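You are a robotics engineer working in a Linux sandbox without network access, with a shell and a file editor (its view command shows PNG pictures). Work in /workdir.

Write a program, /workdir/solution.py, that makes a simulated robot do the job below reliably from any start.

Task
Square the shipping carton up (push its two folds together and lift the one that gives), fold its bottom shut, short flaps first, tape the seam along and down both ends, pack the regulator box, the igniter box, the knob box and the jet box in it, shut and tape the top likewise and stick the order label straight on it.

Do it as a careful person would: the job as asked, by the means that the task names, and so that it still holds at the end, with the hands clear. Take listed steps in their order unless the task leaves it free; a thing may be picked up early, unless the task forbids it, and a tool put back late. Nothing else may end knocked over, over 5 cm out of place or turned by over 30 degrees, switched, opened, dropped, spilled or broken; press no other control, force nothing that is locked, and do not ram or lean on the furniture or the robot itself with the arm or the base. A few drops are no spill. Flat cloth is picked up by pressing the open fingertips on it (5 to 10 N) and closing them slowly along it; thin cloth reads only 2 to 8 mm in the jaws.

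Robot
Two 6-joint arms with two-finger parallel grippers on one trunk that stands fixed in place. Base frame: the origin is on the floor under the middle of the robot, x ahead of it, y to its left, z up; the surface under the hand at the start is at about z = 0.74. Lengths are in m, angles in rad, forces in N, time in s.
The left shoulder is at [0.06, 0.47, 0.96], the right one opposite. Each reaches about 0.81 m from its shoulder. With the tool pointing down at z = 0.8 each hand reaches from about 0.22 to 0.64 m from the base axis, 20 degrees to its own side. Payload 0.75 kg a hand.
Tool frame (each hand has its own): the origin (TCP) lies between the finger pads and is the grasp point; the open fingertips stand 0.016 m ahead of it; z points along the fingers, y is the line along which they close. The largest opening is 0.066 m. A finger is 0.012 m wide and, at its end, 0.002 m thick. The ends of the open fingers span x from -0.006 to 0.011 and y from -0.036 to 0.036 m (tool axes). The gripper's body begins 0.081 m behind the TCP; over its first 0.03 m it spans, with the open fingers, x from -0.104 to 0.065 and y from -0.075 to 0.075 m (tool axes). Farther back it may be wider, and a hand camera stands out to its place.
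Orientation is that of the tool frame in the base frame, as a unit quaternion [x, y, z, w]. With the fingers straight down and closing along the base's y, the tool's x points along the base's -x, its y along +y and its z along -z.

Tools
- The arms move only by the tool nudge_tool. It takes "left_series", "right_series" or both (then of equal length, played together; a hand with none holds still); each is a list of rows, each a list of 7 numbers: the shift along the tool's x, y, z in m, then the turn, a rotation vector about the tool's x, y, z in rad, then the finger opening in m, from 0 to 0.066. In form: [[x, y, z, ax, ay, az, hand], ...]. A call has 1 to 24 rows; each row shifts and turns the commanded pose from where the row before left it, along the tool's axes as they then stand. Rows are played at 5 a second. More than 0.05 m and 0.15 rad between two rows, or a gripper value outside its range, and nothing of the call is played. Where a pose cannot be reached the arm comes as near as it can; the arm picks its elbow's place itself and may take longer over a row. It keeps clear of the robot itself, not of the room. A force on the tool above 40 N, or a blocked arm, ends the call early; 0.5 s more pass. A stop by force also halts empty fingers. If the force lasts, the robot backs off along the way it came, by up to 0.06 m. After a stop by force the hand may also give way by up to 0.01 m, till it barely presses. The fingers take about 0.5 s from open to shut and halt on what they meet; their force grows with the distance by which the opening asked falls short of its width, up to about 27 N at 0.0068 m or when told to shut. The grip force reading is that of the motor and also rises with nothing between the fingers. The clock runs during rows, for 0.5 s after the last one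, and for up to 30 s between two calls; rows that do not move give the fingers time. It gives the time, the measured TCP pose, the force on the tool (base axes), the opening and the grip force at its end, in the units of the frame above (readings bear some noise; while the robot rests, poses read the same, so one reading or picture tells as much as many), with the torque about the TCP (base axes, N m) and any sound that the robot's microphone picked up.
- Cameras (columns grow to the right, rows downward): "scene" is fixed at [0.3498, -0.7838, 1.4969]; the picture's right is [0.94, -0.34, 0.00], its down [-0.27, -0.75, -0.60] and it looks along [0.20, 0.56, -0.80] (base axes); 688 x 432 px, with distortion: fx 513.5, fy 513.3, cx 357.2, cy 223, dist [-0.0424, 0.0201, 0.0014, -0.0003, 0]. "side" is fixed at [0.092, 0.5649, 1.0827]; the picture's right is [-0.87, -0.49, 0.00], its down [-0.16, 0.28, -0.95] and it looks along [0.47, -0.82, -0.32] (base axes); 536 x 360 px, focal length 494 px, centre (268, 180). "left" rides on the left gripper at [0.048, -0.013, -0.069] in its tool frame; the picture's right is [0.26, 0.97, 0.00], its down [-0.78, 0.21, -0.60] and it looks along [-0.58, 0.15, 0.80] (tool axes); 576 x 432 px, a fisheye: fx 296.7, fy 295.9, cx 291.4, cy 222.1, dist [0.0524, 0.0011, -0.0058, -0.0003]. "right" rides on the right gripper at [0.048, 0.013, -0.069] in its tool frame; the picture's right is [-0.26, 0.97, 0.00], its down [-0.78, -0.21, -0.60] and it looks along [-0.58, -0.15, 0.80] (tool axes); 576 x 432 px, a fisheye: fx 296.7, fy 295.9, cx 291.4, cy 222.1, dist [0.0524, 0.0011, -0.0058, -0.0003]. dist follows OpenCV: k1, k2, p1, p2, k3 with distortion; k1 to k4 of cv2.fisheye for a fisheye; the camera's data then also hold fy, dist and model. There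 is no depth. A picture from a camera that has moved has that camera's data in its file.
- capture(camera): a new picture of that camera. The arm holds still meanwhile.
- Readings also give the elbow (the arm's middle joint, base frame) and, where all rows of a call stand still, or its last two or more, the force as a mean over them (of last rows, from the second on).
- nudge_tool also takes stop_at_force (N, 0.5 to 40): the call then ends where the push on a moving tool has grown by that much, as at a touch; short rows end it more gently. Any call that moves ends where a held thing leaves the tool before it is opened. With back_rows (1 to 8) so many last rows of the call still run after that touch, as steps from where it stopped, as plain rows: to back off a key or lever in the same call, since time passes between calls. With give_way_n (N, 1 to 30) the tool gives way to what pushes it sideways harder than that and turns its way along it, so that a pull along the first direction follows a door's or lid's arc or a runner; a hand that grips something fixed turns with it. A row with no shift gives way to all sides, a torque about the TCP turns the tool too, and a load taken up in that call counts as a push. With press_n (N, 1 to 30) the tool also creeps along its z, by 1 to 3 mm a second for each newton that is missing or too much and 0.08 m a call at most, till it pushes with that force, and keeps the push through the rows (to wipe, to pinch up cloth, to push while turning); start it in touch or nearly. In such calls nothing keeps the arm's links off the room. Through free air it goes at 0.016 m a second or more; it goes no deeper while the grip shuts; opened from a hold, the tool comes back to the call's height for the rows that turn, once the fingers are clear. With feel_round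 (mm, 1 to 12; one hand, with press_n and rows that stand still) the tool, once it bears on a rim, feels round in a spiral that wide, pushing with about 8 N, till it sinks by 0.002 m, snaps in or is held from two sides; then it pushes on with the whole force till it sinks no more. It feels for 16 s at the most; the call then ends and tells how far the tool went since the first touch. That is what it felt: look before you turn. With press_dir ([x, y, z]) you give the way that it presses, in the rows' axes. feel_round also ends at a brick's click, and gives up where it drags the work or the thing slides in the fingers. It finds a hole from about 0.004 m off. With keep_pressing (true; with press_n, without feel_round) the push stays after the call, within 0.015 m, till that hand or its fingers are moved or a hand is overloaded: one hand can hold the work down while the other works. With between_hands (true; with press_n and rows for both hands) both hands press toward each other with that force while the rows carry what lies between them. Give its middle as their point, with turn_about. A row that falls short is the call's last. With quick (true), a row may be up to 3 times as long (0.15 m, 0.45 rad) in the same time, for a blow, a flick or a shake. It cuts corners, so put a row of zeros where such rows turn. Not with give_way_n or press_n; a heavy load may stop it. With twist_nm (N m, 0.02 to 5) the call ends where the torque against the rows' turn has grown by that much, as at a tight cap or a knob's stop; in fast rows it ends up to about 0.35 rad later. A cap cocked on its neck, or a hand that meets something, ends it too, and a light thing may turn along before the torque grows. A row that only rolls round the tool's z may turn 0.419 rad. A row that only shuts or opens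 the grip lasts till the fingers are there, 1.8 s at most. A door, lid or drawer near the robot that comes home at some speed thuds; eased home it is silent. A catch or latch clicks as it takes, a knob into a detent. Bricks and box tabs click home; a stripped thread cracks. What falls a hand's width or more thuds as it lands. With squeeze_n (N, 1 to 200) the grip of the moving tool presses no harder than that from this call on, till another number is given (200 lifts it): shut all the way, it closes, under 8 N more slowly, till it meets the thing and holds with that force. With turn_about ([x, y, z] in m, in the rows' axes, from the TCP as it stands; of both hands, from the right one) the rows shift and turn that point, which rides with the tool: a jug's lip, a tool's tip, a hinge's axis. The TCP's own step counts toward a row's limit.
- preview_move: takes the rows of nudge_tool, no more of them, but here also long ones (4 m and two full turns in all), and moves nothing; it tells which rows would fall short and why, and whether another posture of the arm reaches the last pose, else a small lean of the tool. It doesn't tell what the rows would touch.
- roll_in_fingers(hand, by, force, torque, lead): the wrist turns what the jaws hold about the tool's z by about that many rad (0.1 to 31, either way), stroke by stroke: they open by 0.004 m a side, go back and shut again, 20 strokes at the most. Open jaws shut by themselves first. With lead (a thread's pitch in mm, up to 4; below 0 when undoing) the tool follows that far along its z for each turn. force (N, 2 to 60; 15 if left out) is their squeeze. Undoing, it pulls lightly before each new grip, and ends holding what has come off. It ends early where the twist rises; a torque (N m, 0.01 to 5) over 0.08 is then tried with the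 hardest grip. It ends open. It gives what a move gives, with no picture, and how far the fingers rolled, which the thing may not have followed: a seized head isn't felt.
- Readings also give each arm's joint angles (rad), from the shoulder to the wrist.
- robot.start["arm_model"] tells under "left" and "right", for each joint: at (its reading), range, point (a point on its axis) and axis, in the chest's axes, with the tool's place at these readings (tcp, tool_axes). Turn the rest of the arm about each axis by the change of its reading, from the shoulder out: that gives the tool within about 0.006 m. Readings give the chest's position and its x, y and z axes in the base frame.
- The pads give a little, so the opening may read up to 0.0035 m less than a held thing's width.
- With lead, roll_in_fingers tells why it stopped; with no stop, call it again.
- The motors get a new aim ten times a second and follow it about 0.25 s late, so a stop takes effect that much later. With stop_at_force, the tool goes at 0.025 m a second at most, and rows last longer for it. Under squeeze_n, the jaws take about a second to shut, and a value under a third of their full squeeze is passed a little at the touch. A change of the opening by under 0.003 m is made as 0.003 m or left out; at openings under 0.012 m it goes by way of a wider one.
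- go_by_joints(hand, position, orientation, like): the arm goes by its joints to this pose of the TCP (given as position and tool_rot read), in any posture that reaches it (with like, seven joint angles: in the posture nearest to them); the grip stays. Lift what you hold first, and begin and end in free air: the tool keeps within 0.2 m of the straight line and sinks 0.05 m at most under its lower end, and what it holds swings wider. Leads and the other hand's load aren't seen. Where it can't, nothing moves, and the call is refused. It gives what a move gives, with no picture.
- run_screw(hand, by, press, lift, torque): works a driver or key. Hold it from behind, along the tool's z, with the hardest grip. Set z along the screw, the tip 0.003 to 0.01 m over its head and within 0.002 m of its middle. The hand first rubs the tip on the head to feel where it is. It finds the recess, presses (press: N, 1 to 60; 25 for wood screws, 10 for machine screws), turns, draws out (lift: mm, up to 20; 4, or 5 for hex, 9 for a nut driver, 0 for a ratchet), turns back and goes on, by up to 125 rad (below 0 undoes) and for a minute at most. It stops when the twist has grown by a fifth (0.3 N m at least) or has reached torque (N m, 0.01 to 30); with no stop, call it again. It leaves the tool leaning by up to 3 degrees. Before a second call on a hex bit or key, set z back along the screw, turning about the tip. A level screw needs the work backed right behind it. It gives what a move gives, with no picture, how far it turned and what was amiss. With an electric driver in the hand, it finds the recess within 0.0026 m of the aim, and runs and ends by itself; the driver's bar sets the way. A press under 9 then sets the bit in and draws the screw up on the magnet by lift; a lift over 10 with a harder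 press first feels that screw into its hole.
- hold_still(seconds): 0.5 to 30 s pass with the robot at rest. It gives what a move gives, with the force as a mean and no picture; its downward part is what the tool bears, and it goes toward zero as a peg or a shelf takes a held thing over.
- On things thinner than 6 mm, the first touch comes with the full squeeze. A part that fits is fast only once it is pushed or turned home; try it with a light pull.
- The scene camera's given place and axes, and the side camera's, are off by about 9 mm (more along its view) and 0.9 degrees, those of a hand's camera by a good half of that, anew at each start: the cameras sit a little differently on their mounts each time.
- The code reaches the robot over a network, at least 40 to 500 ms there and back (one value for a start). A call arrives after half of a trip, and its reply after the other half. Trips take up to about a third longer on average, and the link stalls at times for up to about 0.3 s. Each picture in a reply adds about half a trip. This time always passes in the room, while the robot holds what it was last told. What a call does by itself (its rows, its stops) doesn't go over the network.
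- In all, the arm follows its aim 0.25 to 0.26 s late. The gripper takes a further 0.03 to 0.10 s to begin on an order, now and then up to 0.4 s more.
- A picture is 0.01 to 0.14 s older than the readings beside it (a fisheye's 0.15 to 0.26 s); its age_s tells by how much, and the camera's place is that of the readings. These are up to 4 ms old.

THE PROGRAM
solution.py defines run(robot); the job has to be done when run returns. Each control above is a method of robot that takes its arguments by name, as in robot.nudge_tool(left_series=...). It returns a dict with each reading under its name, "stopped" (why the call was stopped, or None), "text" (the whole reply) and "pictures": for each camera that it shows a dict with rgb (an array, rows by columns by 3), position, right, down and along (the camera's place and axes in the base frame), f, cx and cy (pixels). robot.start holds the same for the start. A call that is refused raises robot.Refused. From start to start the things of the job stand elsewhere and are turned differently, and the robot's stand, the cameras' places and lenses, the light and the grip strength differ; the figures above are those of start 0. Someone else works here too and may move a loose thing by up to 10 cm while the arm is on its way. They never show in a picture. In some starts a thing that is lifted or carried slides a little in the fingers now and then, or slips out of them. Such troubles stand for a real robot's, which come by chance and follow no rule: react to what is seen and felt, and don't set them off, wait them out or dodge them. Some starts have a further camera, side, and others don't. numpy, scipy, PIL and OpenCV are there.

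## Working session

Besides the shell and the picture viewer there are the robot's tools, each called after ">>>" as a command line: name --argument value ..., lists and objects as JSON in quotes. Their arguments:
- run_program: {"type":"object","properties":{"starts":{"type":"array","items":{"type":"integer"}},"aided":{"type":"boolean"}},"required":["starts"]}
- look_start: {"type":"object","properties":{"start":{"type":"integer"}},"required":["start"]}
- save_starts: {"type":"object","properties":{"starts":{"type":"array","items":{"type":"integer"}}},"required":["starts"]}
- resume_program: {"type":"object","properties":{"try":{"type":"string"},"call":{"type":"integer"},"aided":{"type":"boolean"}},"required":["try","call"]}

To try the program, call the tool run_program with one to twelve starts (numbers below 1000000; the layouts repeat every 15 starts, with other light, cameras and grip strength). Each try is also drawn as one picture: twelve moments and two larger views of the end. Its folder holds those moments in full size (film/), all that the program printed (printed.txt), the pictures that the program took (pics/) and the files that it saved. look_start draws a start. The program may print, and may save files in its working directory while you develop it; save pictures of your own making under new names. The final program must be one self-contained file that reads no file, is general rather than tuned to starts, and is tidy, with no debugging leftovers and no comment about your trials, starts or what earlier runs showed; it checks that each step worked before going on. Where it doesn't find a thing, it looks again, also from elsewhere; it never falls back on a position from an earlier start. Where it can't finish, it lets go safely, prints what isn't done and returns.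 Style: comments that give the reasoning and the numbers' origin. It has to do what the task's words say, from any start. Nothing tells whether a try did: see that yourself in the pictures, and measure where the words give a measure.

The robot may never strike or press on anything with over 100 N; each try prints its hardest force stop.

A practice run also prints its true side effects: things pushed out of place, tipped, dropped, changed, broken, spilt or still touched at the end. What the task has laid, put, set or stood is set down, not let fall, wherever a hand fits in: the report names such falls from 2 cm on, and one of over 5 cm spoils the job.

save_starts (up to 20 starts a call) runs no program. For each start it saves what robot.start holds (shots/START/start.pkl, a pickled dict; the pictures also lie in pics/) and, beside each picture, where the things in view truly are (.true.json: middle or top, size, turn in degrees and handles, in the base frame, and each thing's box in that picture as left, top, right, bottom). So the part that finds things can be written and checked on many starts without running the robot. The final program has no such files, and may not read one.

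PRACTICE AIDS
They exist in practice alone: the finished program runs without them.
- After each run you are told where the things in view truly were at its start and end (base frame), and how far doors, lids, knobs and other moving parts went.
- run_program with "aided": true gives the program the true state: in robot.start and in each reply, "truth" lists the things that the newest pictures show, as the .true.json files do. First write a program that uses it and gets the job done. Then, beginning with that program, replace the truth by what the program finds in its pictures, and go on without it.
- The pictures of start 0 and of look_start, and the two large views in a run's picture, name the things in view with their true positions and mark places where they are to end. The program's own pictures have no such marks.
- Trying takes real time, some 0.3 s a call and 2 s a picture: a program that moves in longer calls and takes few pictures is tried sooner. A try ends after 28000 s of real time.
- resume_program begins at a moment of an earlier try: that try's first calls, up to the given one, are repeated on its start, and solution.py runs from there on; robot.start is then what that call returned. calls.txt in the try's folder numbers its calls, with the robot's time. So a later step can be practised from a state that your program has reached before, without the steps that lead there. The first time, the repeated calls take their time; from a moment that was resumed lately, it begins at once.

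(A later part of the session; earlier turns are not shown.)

```bash
cd /workdir; cat src/h_tape.py; cat src/y_run.py
```

```text
# ------------------------------------------------------------------- taping

SWING_SPOT = np.array([0.48, -0.53, 0])   # where the gun is turned round, clear of the carton and the table's edge
GUN_SPOT = np.array([0.5, -0.56, 10])     # place and heading at which a fallen gun is laid down anew
AIMING = (-0.11, 0.045, -14)              # where the roller is shown to the left camera

# The right hand on the gun's handle, close to the head, in the gun's axes. Its slant keeps
# it off the roll, and keeps the wrist from coming straight in the middle of the seam.
GUN_GRIP = np.array([-0.04, -0.016, -0.004]), frame([sin(36), 0, -cos(36)], -Y)


def gun_axes(carton, lean):
    """The gun hanging head down over the seam and leaning forward."""
    a, b = -Z * cos(lean) - carton.t * sin(lean), Z * sin(lean) - carton.t * cos(lean)
    return np.column_stack([a, b, np.cross(a, b)])


def roller_pose(carton, grip, along, up, lean, aside=0.0, heel=0.0):
    """The hand's pose that brings the gun's roller to a place on the seam."""
    G = turn(carton.t, heel) @ gun_axes(carton, lean)
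    return carton.at(along, aside, up) + G @ (grip[0] - ROLLER), G @ grip[1]


def gun_way(place):
    """From the gun at rest to the gun hanging ready. It is stood on its head (193 mm from the grip) before
    it is lifted: held level, it would twist in the fingers."""
    def raised(point, pitch, course, up):
        height = TABLE + 0.193 * sin(pitch) + 0.025 * cos(pitch) + up
        return level(point, height), turn(Z, course) @ turn(Y, pitch) @ GUN_GRIP[1]

    start, last = level(place) + turn(Z, place[2]) @ GUN_GRIP[0], COURSE + 90
    lift = [raised(start + (SWING_SPOT - start) * s, 50 * s, place[2] + (30 - place[2]) * s, 0.008 * (s > 0))
            for s in np.linspace(0, 1, 11)]
    swing = [raised(SWING_SPOT, np.interp(a, (110, last), (50, 90)), a, np.interp(a, (30, 50), (0.008, 0.06)))
             for a in np.linspace(30, last, 16)]
    return lift, swing


def find_gun(rig):
    """Look at the gun from above, until it is seen where it was expected. If it has slipped
    from the hand, it may lie anywhere on the right of the table, any way up."""
    gun, shots = rig.things["tape gun"], []
    for eye, target, roll in VIEWS["right"]:
        if gun:
            eye, target = gun.handle(-0.02) + [-0.07, 0, 0.3], gun.handle(-0.02)
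        shots.append(rig.view(rig.right, np.array(eye), level(target, TABLE), roll * (len(shots) > 0)))
        guesses = [Gun(lie, swing=180) for lie in GUN_RESTS]
        merits = [merit(find(shots, guess, (0.2, 0.8, -0.85, -0.15))) for guess in guesses]
        expected, gun = gun, guesses[np.argmax(merits)] if max(merits) else None
        log("   gun search", np.round(merits), gun and gun.pose, rig.now.get("red tape gun"))  #D
        if (gun and expected and gun.roll == expected.roll
                and np.linalg.norm(gun.handle(-0.09) - expected.handle(-0.09)) < 0.04):
            rig.things["tape gun"] = gun
            return gun
    raise Trouble("the tape gun is not to be seen")


def tipping_ways(gun):
    """Ways to tip a gun that stands on edge onto its side, best hub up. Beyond 25 degrees it goes by itself."""
    ahead, start = gun.axes[:, 0], gun.handle(-0.09)
    for lean, sense, jaw in product((0, 15, -15, 30, -30), (1, -1), (1, -1)):
        R = frame(ahead * sin(lean) - Z * cos(lean), left_of(ahead) * jaw)
        edge = level(start, TABLE) - left_of(ahead) * sense * 0.018
        poses = [(edge + M @ (start - edge), M @ R) for M in (turn(ahead, sense * tip) for tip in (0, 15, 30, 45))]
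        yield abs(lean) / 60 + 0.3 * (sense * gun.roll > 0), poses


def laying_ways(gun):
    """Ways to bring a gun that lies on either side to GUN_SPOT.

    Held by the end of its handle, 0.27 from the head, it swings in the jaws until it hangs.
    Lowered with its head dragging, it lies down to whichever side the hand leads it."""
    ahead, out = gun.axes[:, 0], heading(GUN_SPOT[2])
    start, end = gun.handle(-0.12), Gun().altered(..., GUN_SPOT).handle(-0.12)
    least = wrap(GUN_SPOT[2] + gun.roll - gun.pose[2])
    swings = least, least - np.copysign(360, least)
    # Outward and upward from the grip's last place, and the hand's lean, which first swings the head outward.
    down = ((0.1, 0.28, -15), (0.2, 0.28, 30), (0.14, 0.255, 30), (0.06, 0.228, 25),
            (0, 0.19, 20), (-0.015, 0.137, 15), (0, 0, 0))
    for lean, run, jaw, swing in product((0, 15, -15, 30, -30), (0.1, 0.2, 0), (1, -1), swings):
        def axes(lean, swing=0, jaw=jaw):
            return turn(Z, swing) @ frame(ahead * sin(lean) - Z * cos(lean), left_of(ahead) * jaw)

        top, over = start + ahead * run + Z * 0.28, end + out * 0.1 + Z * 0.28
        poses = [(start, axes(lean)), (start + Z * 0.14, axes(lean))]
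        poses += [(top + (over - top) * s, axes(lean * (1 - s), swing * s)) for s in np.linspace(0, 1, 7)]
        poses += [(end + out * along + Z * up, axes(slant * cos(gun.roll), swing)) for along, up, slant in down]
        yield abs(lean) / 60 + abs(run - 0.1) + abs(swing) / 360, poses


def drag_gun(rig, gun):
    """Pull a fallen gun into the open, with the fingertips pressed on the far side of its roll."""
    arm, pull = rig.right, level(SWING_SPOT - gun.handle(-0.06))
    top = gun.centre + gun.axes @ gun.lie @ HUB - unit(pull) * 0.022 + Z * (0.025 + 0.025 * abs(sin(gun.roll)))

    def pose(arm, key):
        return arm.eased(tipped(top + pull * key[0] + Z * key[1], frame(-Z, left_of(pull), -X)))

    keys = (0, 0.015), (0, -0.03), (0.8, -0.02), (0.8, 0.07)
    hover(rig, [arm], pose, keys, 0)
    rig.follow({arm: through([pose(arm, key) for key in keys], 0.007)}, [arm])
    log("   lay drag", rig.now.get("red tape gun"))  #D
    gun.pose[:2] += 0.8 * pull[:2]


def lay_gun(rig, gun):
    """Bring a fallen gun a step nearer to lying hub up at GUN_SPOT."""
    arm, others, on_edge = rig.right, rig.faces(gun)[1:], abs(gun.roll) == 90
    ways = tipping_ways(gun) if on_edge else laying_ways(gun)
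    options = [(cost, [offset(poses[0], Z * 0.12)] + poses, poses) for cost, poses in ways
               if clearance(np.vstack([hand_balls(pose, 0.05) for pose in poses]), others) > 0.005]
    try:
        poses = rig.approach(arm, options, 0.05)
    except Trouble:
        return drag_gun(rig, gun)
    rig.go({arm: offset(poses[0], Z * 0.05)}, exact=True)
    rig.go({arm: poses[0]}, 0.01, exact=True)
    rig.grasp(arm, gun, 0.015, 0.036)
    rig.follow({arm: through(poses, 0.01, 0.08)}, [arm])
    rig.release(arm, 0.05)
    rig.go({arm: offset(arm.aim, Z * 0.02, 0.1)})
    log("   lay", rig.now.get("red tape gun"))  #D
    if not on_edge:
        rig.things["tape gun"] = Gun().altered(..., GUN_SPOT)


def fetch_gun(rig):
    """Take the gun and let it hang ready over SWING_SPOT.
    For that it has to lie hub up, pointing away from the robot and clear of the carton."""
    arm = rig.right
    for _ in range(6):
        gun = find_gun(rig)
        lift, swing = gun_way(gun.pose)
        poses = [offset(lift[0], Z * 0.12)] + lift + swing + [roller_pose(rig.things["carton"], GUN_GRIP, *AIMING)]
        lies_well = gun.roll == 0 and abs(gun.pose[2] - 15) < 35 and gun.pose[1] < -0.38
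        if lies_well and arm.postures(through(poses, 0.03, 0.15)):
            break
        lay_gun(rig, gun)
    else:
        raise Trouble("the tape gun cannot be laid ready")
    rig.approach(arm, [(0, poses, None)], 0.05)
    gun.swing = 20   # From this near, only the round hub may show.
    confirm(rig, arm, gun)
    lift, swing = gun_way(gun.pose)
    rig.go({arm: offset(lift[0], Z * 0.05)}, exact=True)
    rig.go({arm: lift[0]}, 0.01, exact=True)
    rig.grasp(arm, gun, 0.015, 0.036)   # The handle is 20 by 29 mm.
    if rig.gun_home is None:
        rig.gun_home = gun.pose.copy()
    rig.follow({arm: through(lift, 0.012, 0.06)}, [arm])
    rig.follow({arm: through(swing, 0.02, 0.1)})


def stow_gun(rig):
    """Lay the gun back where it was first taken from."""
    arm = rig.right
    lift, swing = gun_way(rig.gun_home)
    rig.go({arm: (level(swing[-1][0], arm.aim[0][2]), swing[-1][1])}, 0.03)
    rig.follow({arm: through([arm.aim] + swing[::-1], 0.02, 0.1)})
    rig.follow({arm: through(lift[::-1], 0.012, 0.06)}, [arm])
    rig.release(arm, 0.05)
    rig.things["tape gun"].pose = rig.gun_home.copy()
    rig.go({arm: offset(arm.aim, Z * 0.08, 0.05)})


def gun_at_home(rig):
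    """Whether the gun lies as it was found, well within the 5 cm and 30 degrees that the task allows."""
    gun = find_gun(rig)
    miss = gun.pose - rig.gun_home
    log("gun home", miss)  #D
    return gun.roll == 0 and np.linalg.norm(miss[:2]) < 0.035 and abs(wrap(miss[2])) < 20


def return_gun(rig):
    if not gun_at_home(rig):
        fetch_gun(rig)
        stow_gun(rig)


def gun_miss(shot, carton, along, up, lean):
    """From a picture taken along the seam: how far the roller lies beside the seam and above
    the place that it was sent to, and by what angle (rad) the gun hangs over to that side."""
    steps = np.arange(-60, 61)[:, None, None] * 0.001

    def tape_round(spot):
        middle = carton.at(along, 0, up) + gun_axes(carton, lean) @ (spot - ROLLER)
        return sample(shot.colour("tape"), shot.pixels(middle + steps * carton.v + steps.swapaxes(0, 1) * Z))

    # The tape round the roller is 48 mm wide, with other colours beside it and below.
    band = np.pad(np.ones((49, 19), np.float32), ((6, 6), (6, 0)))
    match = cv2.matchTemplate(tape_round(ROLLER - Y * 0.008), band, cv2.TM_CCOEFF_NORMED)
    i, j = np.unravel_index(match.argmax(), match.shape)
    roll = tape_round(np.array([0.062, -0.036, 0]))[:, 50:70].mean(1) > 0.5   # its face, 80 mm above the roller
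    if match.max() < 0.5 or not 30 < roll.sum() < 65:
        raise Trouble("the gun is not over the seam")
    # The seam is the one dark line on the top.
    top = carton.at(along + 0.045) + steps[35:86] * carton.v + steps[40:81].swapaxes(0, 1) * carton.t
    bright = sample(shot.tone, shot.pixels(top))[..., 2].mean(1)
    dip = (bright[:-10] + bright[10:]) / 2 - bright[5:-5]
    seam = (dip.argmax() - 20) * (dip.max() > 0.08)
    log("   roller", i - 30, j - 42, "seam", seam, "tilt", np.degrees((i + 30 - np.flatnonzero(roll).mean()) / 80).round(1), match.max().round(2), roll.sum(), dip.max().round(2))  #D
    return (i - 30 - seam) * 0.001, (j - 42) * 0.001, (i + 30 - np.flatnonzero(roll).mean()) / 80


def aim_gun(rig):
    """The gun turns and slides in the fingers, and its tape takes only within 15 mm of the seam and about 5 degrees
    of straight. So the camera of the hand that holds the flaps measures it. Returns the true grip."""
    carton, (left, right), grip = rig.things["carton"], rig.arms, GUN_GRIP
    rig.go({right: (level(right.aim[0], roller_pose(carton, grip, *AIMING)[0][2]), right.aim[1])})
    for _ in range(4):
        rig.go({right: roller_pose(carton, grip, *AIMING)}, exact=True)
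        aside, up, tilt = gun_miss(rig.look(left), carton, *AIMING)
        M = rot(-Y * tilt)
        grip = ROLLER + M @ (grip[0] - ROLLER + X * up + Z * aside), M @ grip[1]
        rig.held = grip; rig.state()  #D
        if np.hypot(aside, up) < 0.006 and abs(tilt) < 0.04:
            break
    return grip


def run_tape(rig, grip):
    """One stroke: up the far end wall, along the seam and down the near end wall, where the blade cuts.
    The left hand holds the flaps until the tape does, and then keeps the carton from sliding.
    Tape that takes is heard to rip off the roll. Returns whether it was laid in one piece."""
    carton, (left, right) = rig.things["carton"], rig.arms

    def roll(*keys, step=0.006):
        """Lead the roller through places (along, up, lean, ...), and return what was heard meanwhile."""
        rig.heard, poses = "", [roller_pose(carton, grip, *key) for key in keys]
        rig.follow({right: through([right.aim] + poses, step, 0.05)}, [right])
        rig.state(keys[-1])  #D
        return rig.heard

    def steady(across, up):
        """The left fingertips on the top, with the hand leaning out of the gun's way."""
        away = carton.t * cos(63) + carton.v * sin(63)
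        return tipped(carton.at(0, across, up), frame(-Z - away, left_of(away), Z))

    roll((-0.15, 0.03, -22), step=0.012)
    rig.go({right: roller_pose(carton, grip, -0.15, -0.038, -26)}, 0.012, exact=True)
    # The roller meets an end wall 0.1355 from the middle. Pressed there, it sags by 0.8 of what it is aimed beyond.
    for along in (-0.104, -0.094, -0.084):
        sag = 0.8 * (along + 0.127)
        if "rip" in roll((along, sag - 0.048, -26)):
            break
    far = roll((along + 0.003, sag - 0.006, -26))
    # Pressed on the top, the hand gives way by 5 mm and 2.5 degrees toward the far side.
    give = -0.004, 2.5
    # The roller passes the corners in the air: pressed over them, it would twist the gun in the fingers.
    top = roll((-0.142, 0, -24), (-0.136, 0.022, -18), (-0.107, 0.022, -10), (-0.107, -0.003, -8, *give))
    top += roll((-0.05, -0.003, 2, *give))
    if "rip" not in far or "snap" in top:
        raise Trouble("the tape has not taken")
    rig.shift({left: Z * 0.065})
    left.grip = 0
    rig.go({left: steady(0.062, 0.02)}, exact=True)
    rig.go({left: steady(0.062, -0.026)}, 0.006, [left])
    top += roll((0.02, -0.003, 8, *give))
    top += roll((0.112, -0.003, 18, *give))
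    top += roll((0.12, 0.022, 22), (0.146, 0.016, 42), (0.15, -0.008, 58))
    rig.go({left: steady(0.012, -0.028)}, 0.01, [left])   # In line with the push, so that the carton does not turn.
    # Pressed on the wall, the gun turns in the jaws and forces them open: by 3 mm, and its blade would cut too soon.
    near, gap = "", right.gap
    for along in np.arange(0.112, 0.08, -0.006):
        near += roll((along, -0.006, 58), step=0.004)
        if right.gap > gap + 0.0016 or along < 0.101 and "rip" in near:
            break
    near += roll((along, -0.016, 58))
    tail = roll((along, -0.033, 58))
    # Swung back upright, the gun brings its blade into the tape.
    roll((0.14, -0.042, 48), (0.155, -0.046, 20), (0.165, -0.046, 8))
    roll((0.24, -0.046, 8))
    log("stroke", *[h.replace("heard:", "") + " |" for h in (far, top, near, tail)], round(along, 3), round(right.gap - gap, 4))  #D
    return "rip" in near + tail and "snap" not in top + near


def ready_gun(rig):
    """Fetch and aim the gun. If it slips, the left hand goes on holding the flaps while it is taken up again."""
    pressing = rig.left.aim
    for _ in range(2):
        try:
            fetch_gun(rig)
            # A stop of one hand lets the other go slack too, and the roller would catch on flaps that have risen.
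            rig.go({rig.left: pressing}, 0.005, [rig.left])
            rig.save("gun")  #D
            return aim_gun(rig)
        except Trouble as trouble:
            if rig.right.held:
                raise
            print(f"Mishap with the tape gun: {trouble}")
            log("MISHAP gun", trouble)  #D
            rig.back_off(rig.right)
    raise Trouble("the tape gun is not in the hand")


def seal(rig):
    """Fold the long flaps and tape them. Whatever happens meanwhile, the gun goes back to its place."""
    (left, right), rig.strip_whole = rig.arms, False
    carton = realign(rig)
    fold_long_flaps(rig)
    before = carton.centre
    locate([rig.view(right, carton.at(-0.24, -0.1, 0.24), carton.centre)], carton)
    if np.linalg.norm(carton.centre - before) > 0.025:
        raise Trouble("the carton has slid from under the hand")
    rig.shift({left: -Z * 0.012}, touching=[left])
    try:
        rig.strip_whole = run_tape(rig, ready_gun(rig))
    finally:
        rig.shift({left: Z * 0.1 + carton.v * 0.05})
        rig.rest(left)
        if right.held:
            rig.shift({right: Z * 0.12 - carton.v * 0.05})
            stow_gun(rig)


def tape_along(shots, line, across):
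    """The share of a line's points that are taped. Glare changes the tape's colour, so it is told by being unlike
    the card on both sides: bare card differs by under 0.02, tape in one shot or another by over 0.08."""
    # Three lines on the card to one side, three on the tape (which is 48 mm wide) and three to the other side.
    offsets = np.array([-0.054, -0.048, -0.042, -0.011, 0.006, 0.011, 0.042, 0.048, 0.054])
    unlike = []
    for shot in shots:
        tone = sample(shot.tone, shot.pixels(line + offsets[:, None, None] * across))
        one, middle, other = tone[..., :2].reshape(3, 3, -1, 2).mean(1)
        unlike.append(np.linalg.norm([one - middle, other - middle], axis=-1).min(0) * (tone[..., 2].min(0) > -1.8))
    return (np.max(unlike, axis=0) > 0.045).mean()


def sealed(rig):
    """Whether one strip of tape is seen along the whole seam and 30 mm or more down both end walls."""
    carton = rig.things["carton"]
    carton, shots = examine(rig, carton.altered(slice(4, 8), 90), carton.altered(slice(4, 8), (50, 90, 50, 90)))
    shares = [tape_along(shots, np.linspace(carton.at(-0.116), carton.at(0.116)), carton.v)]
    for arm in rig.arms:
        shot = rig.view(arm, carton.at(0.27 * arm.sign, -0.02, 0.11), carton.at(0.1 * arm.sign))
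        ends = [carton.at((HALF_LONG + CARD) * arm.sign, 0, up) for up in (-0.01, -0.03)]
        shares.append(tape_along([shot], np.linspace(*ends), carton.v))
    log("taped", np.round(shares, 2), rig.strip_whole)  #D
    return rig.strip_whole and min(shares) > 0.7
# ------------------------------------------------------------------ the job

def given(*functions, **arguments):
    """A step and its check, with the same arguments filled in."""
    return [partial(function, **arguments) for function in functions]


# Each step with the check that looks whether it has worked. A check also brings the things' poses up to date.
JOB = [("find the things", survey, lambda rig: rig.edge is not None),
       ("make room", make_room, has_room),
       ("square the carton", square_up, squared),
       ("stand it bottom up", stand_up, stands),
       ("place it for taping", *given(carry, stands_at, spot=taping_spot)),
       ("fold the short bottom flaps", shut_short_flaps, short_flaps_in),
       ("shut and tape the bottom", seal, sealed),
       ("turn the carton over", turn_over, is_upright),
       ("place it for packing", *given(carry, stands_at, spot=packing_spot)),
       ("open its top wide", splay_long_flaps, long_flaps_out),
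       *[(f"pack the {name}", *given(pack, packed, name=name)) for name in PACKING],
       ("place it for taping again", *given(carry, stands_at, spot=taping_spot)),
       ("fold the short top flaps", shut_short_flaps, short_flaps_in),
       ("shut and tape the top", seal, sealed),
       ("stick the label on", stick_label, labelled),
       ("put the tape gun back", return_gun, gun_at_home)]
ATTEMPTS = 8   # One thing may well slip or be moved several times over.


def attempt(rig, name, action):
    """What an action returns, or None after a mishap, from which the hands draw back."""
    try:
        return action(rig)
    except Trouble as trouble:
        print(f"Mishap in '{name}': {trouble}")
        log("MISHAP", trouble)  #D
        rig.back_off(*rig.arms)
        return None


def accomplish(rig, name, step, check):
    """Do a step until its check holds. Things may be moved or slip meanwhile, so a mishap only leads to a new look."""
    done = False
    for _ in range(ATTEMPTS):
        if done is not None:   # If the look itself went wrong, only that is repeated.
            attempt(rig, name, step)
        done = attempt(rig, name, check)
        if done:
            return
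        log("AGAIN", name); print("again:", name)  #D
    raise Trouble(f"it did not work in {ATTEMPTS} attempts")


def run(robot):
    """Do the job. Where a step cannot be done: say what is left, set down what is held and draw back."""
    rig = Rig(robot)
    first = rig.resume()  #D
    for i, entry in enumerate(JOB):
        if not first <= i <= LAST: continue  #D
        log("STEP", i, entry[0])  #D
        try:
            accomplish(rig, *entry)
        except (Trouble, robot.Refused) as trouble:
            print(f"Gave up: {trouble}. Not done:", "; ".join(name for name, _, _ in JOB[i:]))
            log("TROUBLE", trouble)  #D
            with suppress(Trouble, robot.Refused):
                rig.back_off(*rig.arms)
            return
        rig.save(i)  #D
    rig.rest(*rig.arms)
RESUME, LAST = None, 99  #D
```

```bash
cd /workdir; RUN=121_start1034 dev/lg > /tmp/l.txt; grep -n "STEP\|MISHAP\|AGAIN\|SAVED" /tmp/l.txt | tail -40; awk '/STEP 14/{p=1} p' /tmp/l.txt | head -190 | cut -c1-200
```

```text
320:SAVED 5 121_start1034 call 210
321:STEP 6 shut and tape the bottom
358:SAVED gun 121_start1034 call 239
424:SAVED 6 121_start1034 call 292
425:STEP 7 turn the carton over
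462:SAVED 7 121_start1034 call 312
463:STEP 8 place it for packing
483:SAVED 8 121_start1034 call 327
484:STEP 9 open its top wide
509:SAVED 9 121_start1034 call 340
510:STEP 10 pack the regulator box
548:SAVED 10 121_start1034 call 368
549:STEP 11 pack the igniter box
587:SAVED 11 121_start1034 call 396
588:STEP 12 pack the knob box
626:SAVED 12 121_start1034 call 424
627:STEP 13 pack the jet box
665:SAVED 13 121_start1034 call 452
666:STEP 14 place it for taping again
686:SAVED 14 121_start1034 call 466
687:STEP 15 fold the short top flaps
731:SAVED 15 121_start1034 call 495
732:STEP 16 shut and tape the top
749:MISHAP stopped in row 4 (right hand): the force on the tool passed its limit at 46 N (the readings are from after the stop); the commanded pose is now the measured one
779:AGAIN shut and tape the top
820:SAVED gun 121_start1034 call 566
834:MISHAP the gun is not over the seam
882:AGAIN shut and tape the top
883:MISHAP the right hand cannot reach
913:AGAIN shut and tape the top
914:MISHAP the right hand cannot reach
944:AGAIN shut and tape the top
945:MISHAP the right hand cannot reach
975:AGAIN shut and tape the top
976:MISHAP the right hand cannot reach
1006:AGAIN shut and tape the top
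1007:MISHAP the right hand cannot reach
1037:AGAIN shut and tape the top
1038:MISHAP the right hand cannot reach
1068:AGAIN shut and tape the top
STEP 14 place it for taping again
travel right [0.9 -0.1 2 0 0.8 -1.5] [0 0 0] 0.011
1065 r [0.311 -0.149 0.975] miss [1 1 0] [0 0 0] F [0 0 2] g 49.8
1067 r [0.323 -0.13 0.901] miss [-2 1 1] [0 0 0] F [0 1 3] g 49.8
1068 r [0.325 -0.133 0.898] miss [-1 -1 -2] [0 0 0] F [-4 -5 -1] g 49.8
jaws [('r', 2.6)]
1072 r [0.325 -0.175 0.9] miss [0 0 -2] [0 0 0] F [6 7 -3] g 2.6
1074 r [0.326 -0.176 0.899] miss [1 -1 2] [0 0 0] F [-1 -2 2] g 2.6
jaws [('r', 39.6)]
1077 r [0.311 -0.194 0.976] miss [0 0 4] [0 0 0] F [-1 0 -4] g 39.6
travel left [0.9 0.1 1.6 0.2 1.1 -0.4] [0 0 0] 0.028
1079 l [0.324 0.095 1.025] miss [0 0 -2] [0 0 0] F [5 -6 1] g 65.0
shot 79 left [0.88 0.13 1.59 0.19 1.1 -0.36]
travel right [0.3 -0.2 2 0.6 1.3 -0.6] [0 0 0] 0.014
1085 r [0.328 -0.268 1.023] miss [1 0 -1] [0 1 0] F [0 1 -3] g 65.6
shot 80 right [0.33 -0.16 1.96 0.59 1.28 -0.59]
 locate carton [0.84 254] [0.389 -0.085 142.223 93.166 -24.347 1.047 -21.071 -0.908] moved [-0.902 0.369 0.223]
 locate carton [0.84 240] [0.39 -0.085 142.305 92.123 -24.893 1.214 -21.401 -0.24] moved [0.186 -0.188 0.305]
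 scores [207 194]
 flaps [93 -24 1 -21 -1]
SAVED 14 121_start1034 call 466
STEP 15 fold the short top flaps
travel left [1.3 0.3 1.5 -0.5 0.9 2.2] [0 0 0] 0.012
1092 l [0.293 -0.007 0.991] miss [-1 0 2] [0 0 0] F [-2 7 0] g 40.0
travel right [0.4 0.7 0.7 0.6 1.8 -0.3] [0 0 0] 0.011
1096 r [0.485 -0.163 0.99] miss [1 1 1] [0 0 0] F [-13 -5 -3] g 39.6
1097 l [0.294 -0.007 0.93] miss [1 -1 1] [0 0 0] F [0 -2 3] g 40.0
1097 r [0.486 -0.163 0.931] miss [1 0 2] [0 0 0] F [4 0 3] g 39.6
1099 l [0.294 -0.005 0.928] miss [1 1 -2] [0 0 0] F [-2 7 0] g 40.0
1099 r [0.485 -0.161 0.93] miss [0 2 1] [0 0 0] F [5 1 0] g 39.6
1103 l [0.345 -0.045 0.908] miss [1 1 1] [0 0 0] F [-5 12 3] g 40.4
1103 r [0.439 -0.13 0.908] miss [5 -7 2] [0 0 -1] F [11 1 2] g 40.0
1108 l [0.343 -0.041 0.849] miss [7 -2 7] [-1 -1 0] F [0 4 3] g 39.1
1108 r [0.424 -0.115 0.853] miss [-4 3 0] [0 0 0] F [-2 0 5] g 39.0
1113 l [0.342 -0.044 0.912] miss [0 -1 1] [0 0 0] F [4 -9 -2] g 40.0
1113 r [0.435 -0.126 0.908] miss [-2 0 -4] [0 0 0] F [-2 0 -4] g 39.6
1115 l [0.34 -0.044 0.959] miss [-1 0 -2] [0 0 0] F [0 1 -4] g 40.0
1115 r [0.436 -0.127 0.957] miss [-1 -1 -5] [0 0 0] F [-2 0 -5] g 39.6
travel left [1.2 0.7 0.8 -0.2 1.5 2] [0 0 0] 0.03
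1117 l [0.301 -0.035 0.966] miss [1 0 2] [0 0 0] F [-5 12 -3] g 64.0
1119 l [0.299 -0.035 0.904] miss [0 -1 0] [0 0 0] F [0 -2 4] g 64.0
1122 l [0.3 -0.036 0.832] miss [1 -1 8] [-1 0 0] F [0 -2 8] g 64.0
1125 l [0.297 -0.031 0.835] miss [5 -2 11] [-1 -1 0] F [7 -12 3] g 46.6
1126 l [0.293 -0.028 0.838] miss [7 -4 15] [-2 -1 0] F [7 -12 4] g 38.1
1128 l [0.29 -0.025 0.838] miss [8 -4 16] [-2 -1 0] F [7 -13 4] g 37.6
1130 l [0.287 -0.023 0.838] miss [7 -4 16] [-2 -1 0] F [7 -11 5] g 36.7
1132 l [0.298 -0.033 0.828] miss [-2 1 4] [0 0 0] F [-7 11 3] g 64.3
1137 l [0.3 -0.033 0.949] miss [0 1 0] [0 0 -1] F [1 -6 -1] g 63.6
travel left [0.9 0.1 1.6 0.2 1.1 -0.4] [0 0 0] 0.037
1141 l [0.324 0.094 1.02] miss [0 1 -2] [0 0 0] F [5 -6 1] g 63.6
shot 81 left [0.88 0.13 1.6 0.19 1.09 -0.37]
travel right [0.3 -0.2 2 0.6 1.3 -0.6] [0 0 0] 0.011
1146 r [0.326 -0.268 1.021] miss [0 0 1] [0 0 0] F [5 3 2] g 65.6
shot 82 right [0.34 -0.17 1.97 0.59 1.26 -0.6]
 locate carton [0.84 287] [0.379 -0.078 141.167 92.771 -25.496 87.175 -21.796 55.071] moved [-10.12 6.667 -1.062]
 scores [233]
 flaps [93 -26 88 -22 55]
travel left [1.5 0.2 1.9 -1.1 0.7 1.2] [0 0 0] 0.009
1152 l [0.226 0.031 0.919] miss [-1 1 -1] [1 0 0] F [0 -1 2] g 63.6
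shot 83 left [1.5 0.25 1.96 -1.14 0.7 1.24]
 flap 5 0.08 2896
travel right [0.2 1 0.7 1 2 -0.3] [0 0 0] 0.033
1156 r [0.504 -0.22 0.92] miss [1 1 1] [0 0 0] F [-14 -2 1] g 65.6
shot 84 right [0.19 1.04 0.7 1.03 1.98 -0.3]
 flap 7 0.28 1056
SAVED 15 121_start1034 call 495
STEP 16 shut and tape the top
travel right [0.4 0.6 1.1 0.8 1.7 -2] [0 0 0] 0.046
1162 r [0.417 -0.168 0.975] miss [0 -2 -2] [0 0 0] F [10 4 0] g 0.0
1164 r [0.419 -0.167 0.917] miss [1 0 1] [0 0 0] F [3 2 2] g 0.0
1168 r [0.415 -0.161 0.825] miss [-2 6 8] [1 0 0] F [1 -1 12] g 0.0
travel left [0.8 0.4 1.5 0.1 0.6 -0.1] [0 -0.1 0] 0.01
1172 l [0.447 0.047 0.97] miss [0 0 -1] [-1 0 0] F [-6 6 -1] g 0.0
1173 l [0.446 0.046 0.913] miss [-1 -1 2] [0 0 0] F [2 -1 2] g 0.0
1174 l [0.447 0.046 0.91] miss [0 0 -1] [0 0 0] F [2 0 3] g 0.0
1183 l [0.419 -0.017 0.898] miss [37 16 49] [-2 -4 3] F [2 -1 -2] g 0.0 stopped in row 11 (left hand): the force on the tool passed its limit at 42 N (the reading
stopped in row 11 (left hand): the force on the tool passed its limit at 42 N (the readings are from after the stop); the commanded pose is now the measured one [array([0.99, 0.55, 1.49, -0.22, 0.38, 
1183 l [0.419 -0.017 0.898] miss [0 0 0] [0 0 0] F [2 -1 -2] g 0.0 stopped in row 11 (left hand): the force on the tool passed its limit at 42 N (the reading
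1186 r [0.451 -0.193 0.928] miss [0 1 0] [-1 0 -1] F [-1 0 -4] g 0.0
travel right [0.4 0.1 1.8 0.7 1.4 -2.2] [0 0 0] 0.005
1189 r [0.342 -0.221 0.973] miss [-1 1 -1] [0 0 0] F [7 3 0] g 0.0
1190 r [0.345 -0.217 0.939] miss [3 4 25] [3 -1 0] F [-1 -1 2] g 0.0 stopped in row 4 (right hand): the force on the tool passed its limit at 46 N (the reading
stopped in row 4 (right hand): the force on the tool passed its limit at 46 N (the readings are from after the stop); the commanded pose is now the measured one [array([0.38, 0.19, 1.88, 0.75, 1.24, -
MISHAP stopped in row 4 (right hand): the force on the tool passed its limit at 46 N (the readings are from after the stop); the commanded pose is now the measured one
jaws [('l', 19.1)]
jaws [('r', 19.6)]
1195 l [0.426 -0.012 0.914] miss [1 2 4] [0 0 0] F [-1 2 -4] g 19.8
1197 l [0.404 0.014 0.962] miss [-1 0 -1] [0 0 0] F [4 -6 -1] g 20.0
1199 l [0.373 0.053 1.03] miss [0 -2 0] [0 0 0] F [4 -6 1] g 20.0
1201 r [0.344 -0.218 0.948] miss [-1 -1 -2] [0 0 0] F [-1 1 -5] g 20.0
1203 r [0.359 -0.244 0.998] miss [-1 0 -1] [0 0 0] F [0 0 -5] g 20.0
1204 r [0.361 -0.245 1.03] miss [1 -1 0] [0 0 0] F [0 1 -3] g 20.0
travel left [-0.1 -0.5 1.7 0 1.3 0] [0 0 0] 0.14
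1209 l [0.36 0.493 1.197] miss [-3 4 -4] [-1 0 1] F [4 0 4] g 20.0
travel right [-0.1 -0.5 1.7 0 1.3 0] [0 0 0] 0.067
1214 r [0.365 -0.508 1.194] miss [-1 -2 -3] [1 0 0] F [4 0 5] g 20.0
travel left [0.9 0.1 1.7 0.2 1 -0.4] [0 0 0] 0.123
1218 l [0.313 0.101 1.008] miss [1 0 -5] [1 0 0] F [-4 4 -1] g 65.6
shot 85 left [0.9 0.11 1.66 0.16 1.05 -0.36]
travel right [0.4 -0.2 2 0.6 1.2 -0.6] [0 0 0] 0.054
1223 r [0.317 -0.259 1.012] miss [2 1 0] [-1 0 0] F [1 0 3] g 65.8
shot 86 right [0.39 -0.18 2 0.56 1.21 -0.58]
 locate carton [0.74 184] [0.371 -0.093 147.3 88.55 93.927 90.209 93.352 89.955] moved [-8.312 -15.345 6.131]
 locate carton [0.57 163] [0.379 -0.078 141.168 92.815 50 90 50 90] moved [0 0 0]
 scores [120 0]
 flaps [88 2 91 -16 90]
travel left [1.6 0.4 1.6 -0.8 1.1 0.8] [0 0 0] 0.007
1229 l [0.202 -0.004 0.925] miss [2 1 1] [0 -1 0] F [0 8 -1] g 65.6
shot 87 left [1.56 0.43 1.57 -0.83 1.06 0.77]
travel right [0.2 0.8 1 0.8 1.8 -0.4] [0 0 0] 0.014
1234 r [0.488 -0.239 0.936] miss [-1 -2 -2] [0 0 0] F [-11 -2 -1] g 65.8
shot 88 right [0.2 0.76 1.02 0.79 1.78 -0.42]
taped [0.18 0 0] False
AGAIN shut and tape the top
travel right [0.4 0.6 1.1 0.7 1.8 -2.1] [0 0 0] 0.029
1240 r [0.416 -0.176 0.977] miss [1 0 0] [0 0 0] F [9 5 -1] g 0.0
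1242 r [0.416 -0.175 0.919] miss [1 0 2] [0 -1 0] F [2 1 2] g 0.0
1243 r [0.415 -0.175 0.917] miss [0 1 1] [0 0 0] F [1 0 2] g 0.0
1247 r [0.412 -0.174 0.825] miss [-3 2 9] [0 0 0] F [-4 -2 14] g 0.0
travel left [1 0.4 1.4 -0.2 0.7 0.3] [0 -0.1 0] 0.01
1250 l [0.411 0.003 0.977] miss [0 0 -2] [0 0 0] F [-5 6 -1] g 0.0
1252 l [0.414 0.002 0.921] miss [2 -1 2] [0 0 0] F [1 -2 3] g 0.0
1253 l [0.41 0.004 0.919] miss [-1 1 0] [0 0 0] F [5 -7 -1] g 0.0
1261 l [0.411 -0.038 0.892] miss [36 14 43] [-3 -3 3] F [7 22 25] g 0.0
1265 r [0.448 -0.199 0.916] miss [-2 0 -3] [0 1 0] F [-1 -1 -5] g 0.0
travel right [0.4 0.2 1.7 0.7 1.4 -2.2] [0 0 0] 0.001
1267 r [0.35 -0.228 0.978] miss [2 1 2] [0 0 0] F [8 2 0] g 0.0
1269 r [0.348 -0.229 0.917] miss [-1 1 1] [0 0 0] F [1 0 3] g 0.0
1277 r [0.397 -0.154 0.849] miss [0 0 0] [0 0 0] F [2 2 4] g 0.0
1279 l [0.387 -0.054 0.871] miss [17 5 21] [-2 -1 2] F [2 13 13] g 18.4
1280 l [0.384 -0.058 0.87] miss [21 9 18] [-2 -1 3] F [-1 19 13] g 38.0
1282 l [0.362 -0.071 0.855] miss [7 6 1] [0 0 1] F [-2 12 2] g 65.2
1284 l [0.358 -0.079 0.853] miss [3 3 3] [0 0 0] F [-3 13 3] g 65.3
1286 r [0.427 -0.193 0.941] miss [1 -2 -3] [-1 0 0] F [-2 0 -4] g 0.0
1287 l [0.354 -0.077 0.841] miss [0 2 -1] [0 0 0] F [0 -3 2] g 66.0
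travel right [0.2 0.5 1.1 0.8 2 -0.2] [0 0 0] 0.046
1292 r [0.443 -0.279 1.031] miss [-1 1 0] [0 0 0] F [-10 -1 -2] g 65.7
shot 89 right [0.16 0.53 1.1 0.76 1.99 -0.2]
 locate carton [0.34 43] [0.371 -0.093 147.122 88.419 90 90 90 90] moved [0 0 0]
1295 l [0.354 -0.076 0.83] miss [0 3 0] [0 0 0] F [-1 2 3] g 65.8
travel right [-0.3 0.2 1.5 0.2 1.6 -0.1] [0 0 0] 0.134
1298 r [0.432 -0.537 0.981] miss [-1 1 -3] [1 0 0] F [9 -2 1] g 65.7
shot 90 right [-0.27 0.22 1.56 0.18 1.55 -0.1]
 gun search [98 24 0 0] [0.492 -0.507 18.061] None
travel right [-0.4 0.1 2.2 1 0.5 1.7] [0 0 0] 0.044
1308 r [0.458 -0.535 0.887] miss [0 0 2] [0 0 0] F [5 -2 -1] g 49.7
shot 91 right [-0.36 0.08 2.23 0.98 0.46 1.74]
 locate tape gun [0.79 124] [0.489 -0.511 17.732] moved [-2.961 -3.668 -0.329]
1311 r [0.455 -0.539 0.815] miss [0 -1 0] [0 0 0] F [1 -2 2] g 49.7
1313 r [0.457 -0.538 0.765] miss [2 1 0] [0 0 0] F [-4 2 3] g 49.7
jaws [('r', 21.8)]
1321 r [0.479 -0.531 0.908] miss [-1 -1 -4] [0 0 0] F [-9 0 -5] g 21.8
1332 r [0.477 -0.53 0.987] miss [-3 0 -6] [0 1 0] F [-6 5 -5] g 21.8
1333 l [0.353 -0.075 0.822] miss [-2 3 -7] [1 0 0] F [0 2 2] g 65.9
SAVED gun 121_start1034 call 566
1335 r [0.476 -0.532 1.052] miss [-2 -2 -6] [0 1 0] F [1 1 -10] g 21.8
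1340 r [0.534 -0.196 1.058] miss [4 -4 0] [-2 -1 0] F [-8 -4 -5] g 21.8
1341 r [0.531 -0.19 1.057] miss [1 2 -1] [0 0 0] F [10 2 -1] g 21.8
shot 92 left [1.23 0.8 1.26 -0.68 0.62 0.96]
1345 l [0.381 -0.035 0.929] miss [-1 2 -1] [0 0 0] F [5 -7 -3] g 66.0
travel left [-0.1 -0.5 1.7 0 1.3 0] [0 0 0] 0.038
1350 l [0.362 0.494 1.193] miss [-1 5 -8] [-1 0 0] F [4 0 4] g 66.0
1353 r [0.504 -0.234 1.176] miss [0 -1 -2] [0 0 0] F [1 1 -8] g 21.8
1356 r [0.48 -0.533 1.173] miss [0 -3 -3] [1 0 0] F [-6 5 -9] g 21.8
1369 r [0.484 -0.525 0.912] miss [4 5 0] [0 0 0] F [1 1 -1] g 21.8
1375 r [0.452 -0.534 0.768] miss [1 3 3] [0 0 1] F [1 1 1] g 21.8
jaws [('r', 49.8)]
1379 r [0.424 -0.545 0.888] miss [1 1 3] [1 -1 0] F [0 1 -4] g 49.8
MISHAP the gun is not over the seam
jaws [('l', 66.0)]
jaws [('r', 65.8)]
1383 l [0.362 0.494 1.202] miss [2 0 0] [0 0 0] F [-4 -1 -6] g 66.0
1386 l [0.333 0.497 1.254] miss [-1 -1 1] [0 0 0] F [-3 -1 -7] g 66.0
1387 l [0.332 0.497 1.254] miss [0 1 0] [0 0 0] F [-3 0 -4] g 66.0
1388 r [0.423 -0.547 0.9] miss [-1 0 0] [0 0 0] F [0 1 -5] g 65.8
1390 r [0.394 -0.557 0.949] miss [-1 -1 -1] [0 0 0] F [1 1 -6] g 65.8
1392 r [0.394 -0.557 1.03] miss [0 0 0] [0 0 0] F [1 0 -4] g 65.8
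travel left [-0.1 -0.5 1.7 0 1.3 0] [0 0 0] 0.232
1394 l [0.361 0.489 1.203] miss [-2 -1 2] [0 0 0] F [6 2 6] g 66.0
travel right [-0.1 -0.5 1.7 0 1.3 0] [0 0 0] 0.161
1401 r [0.365 -0.504 1.198] miss [0 1 1] [-1 0 0] F [0 -1 -4] g 65.8
travel left [0.9 0.1 1.6 0.1 1 -0.3] [0 0 0] 0.127
1405 l [0.305 0.086 1.008] miss [2 1 -6] [1 -1 0] F [-3 5 0] g 66.0
shot 93 left [0.95 0.13 1.64 0.12 1.04 -0.32]
travel right [0.3 -0.2 2.1 0.6 1.2 -0.6] [0 0 0] 0.14
1410 r [0.31 -0.278 1.01] miss [3 -2 -2] [0 0 0] F [0 0 3] g 65.8
shot 94 right [0.33 -0.22 2.05 0.58 1.23 -0.62]
 locate carton [0.22 40] [0.371 -0.093 147.122 88.419 90 90 90 90] moved [0 0 0]
 locate carton [0.19 47] [0.371 -0.093 147.122 88.419 50 90 50 90] moved [0 0 0]
 scores [0 0]
```

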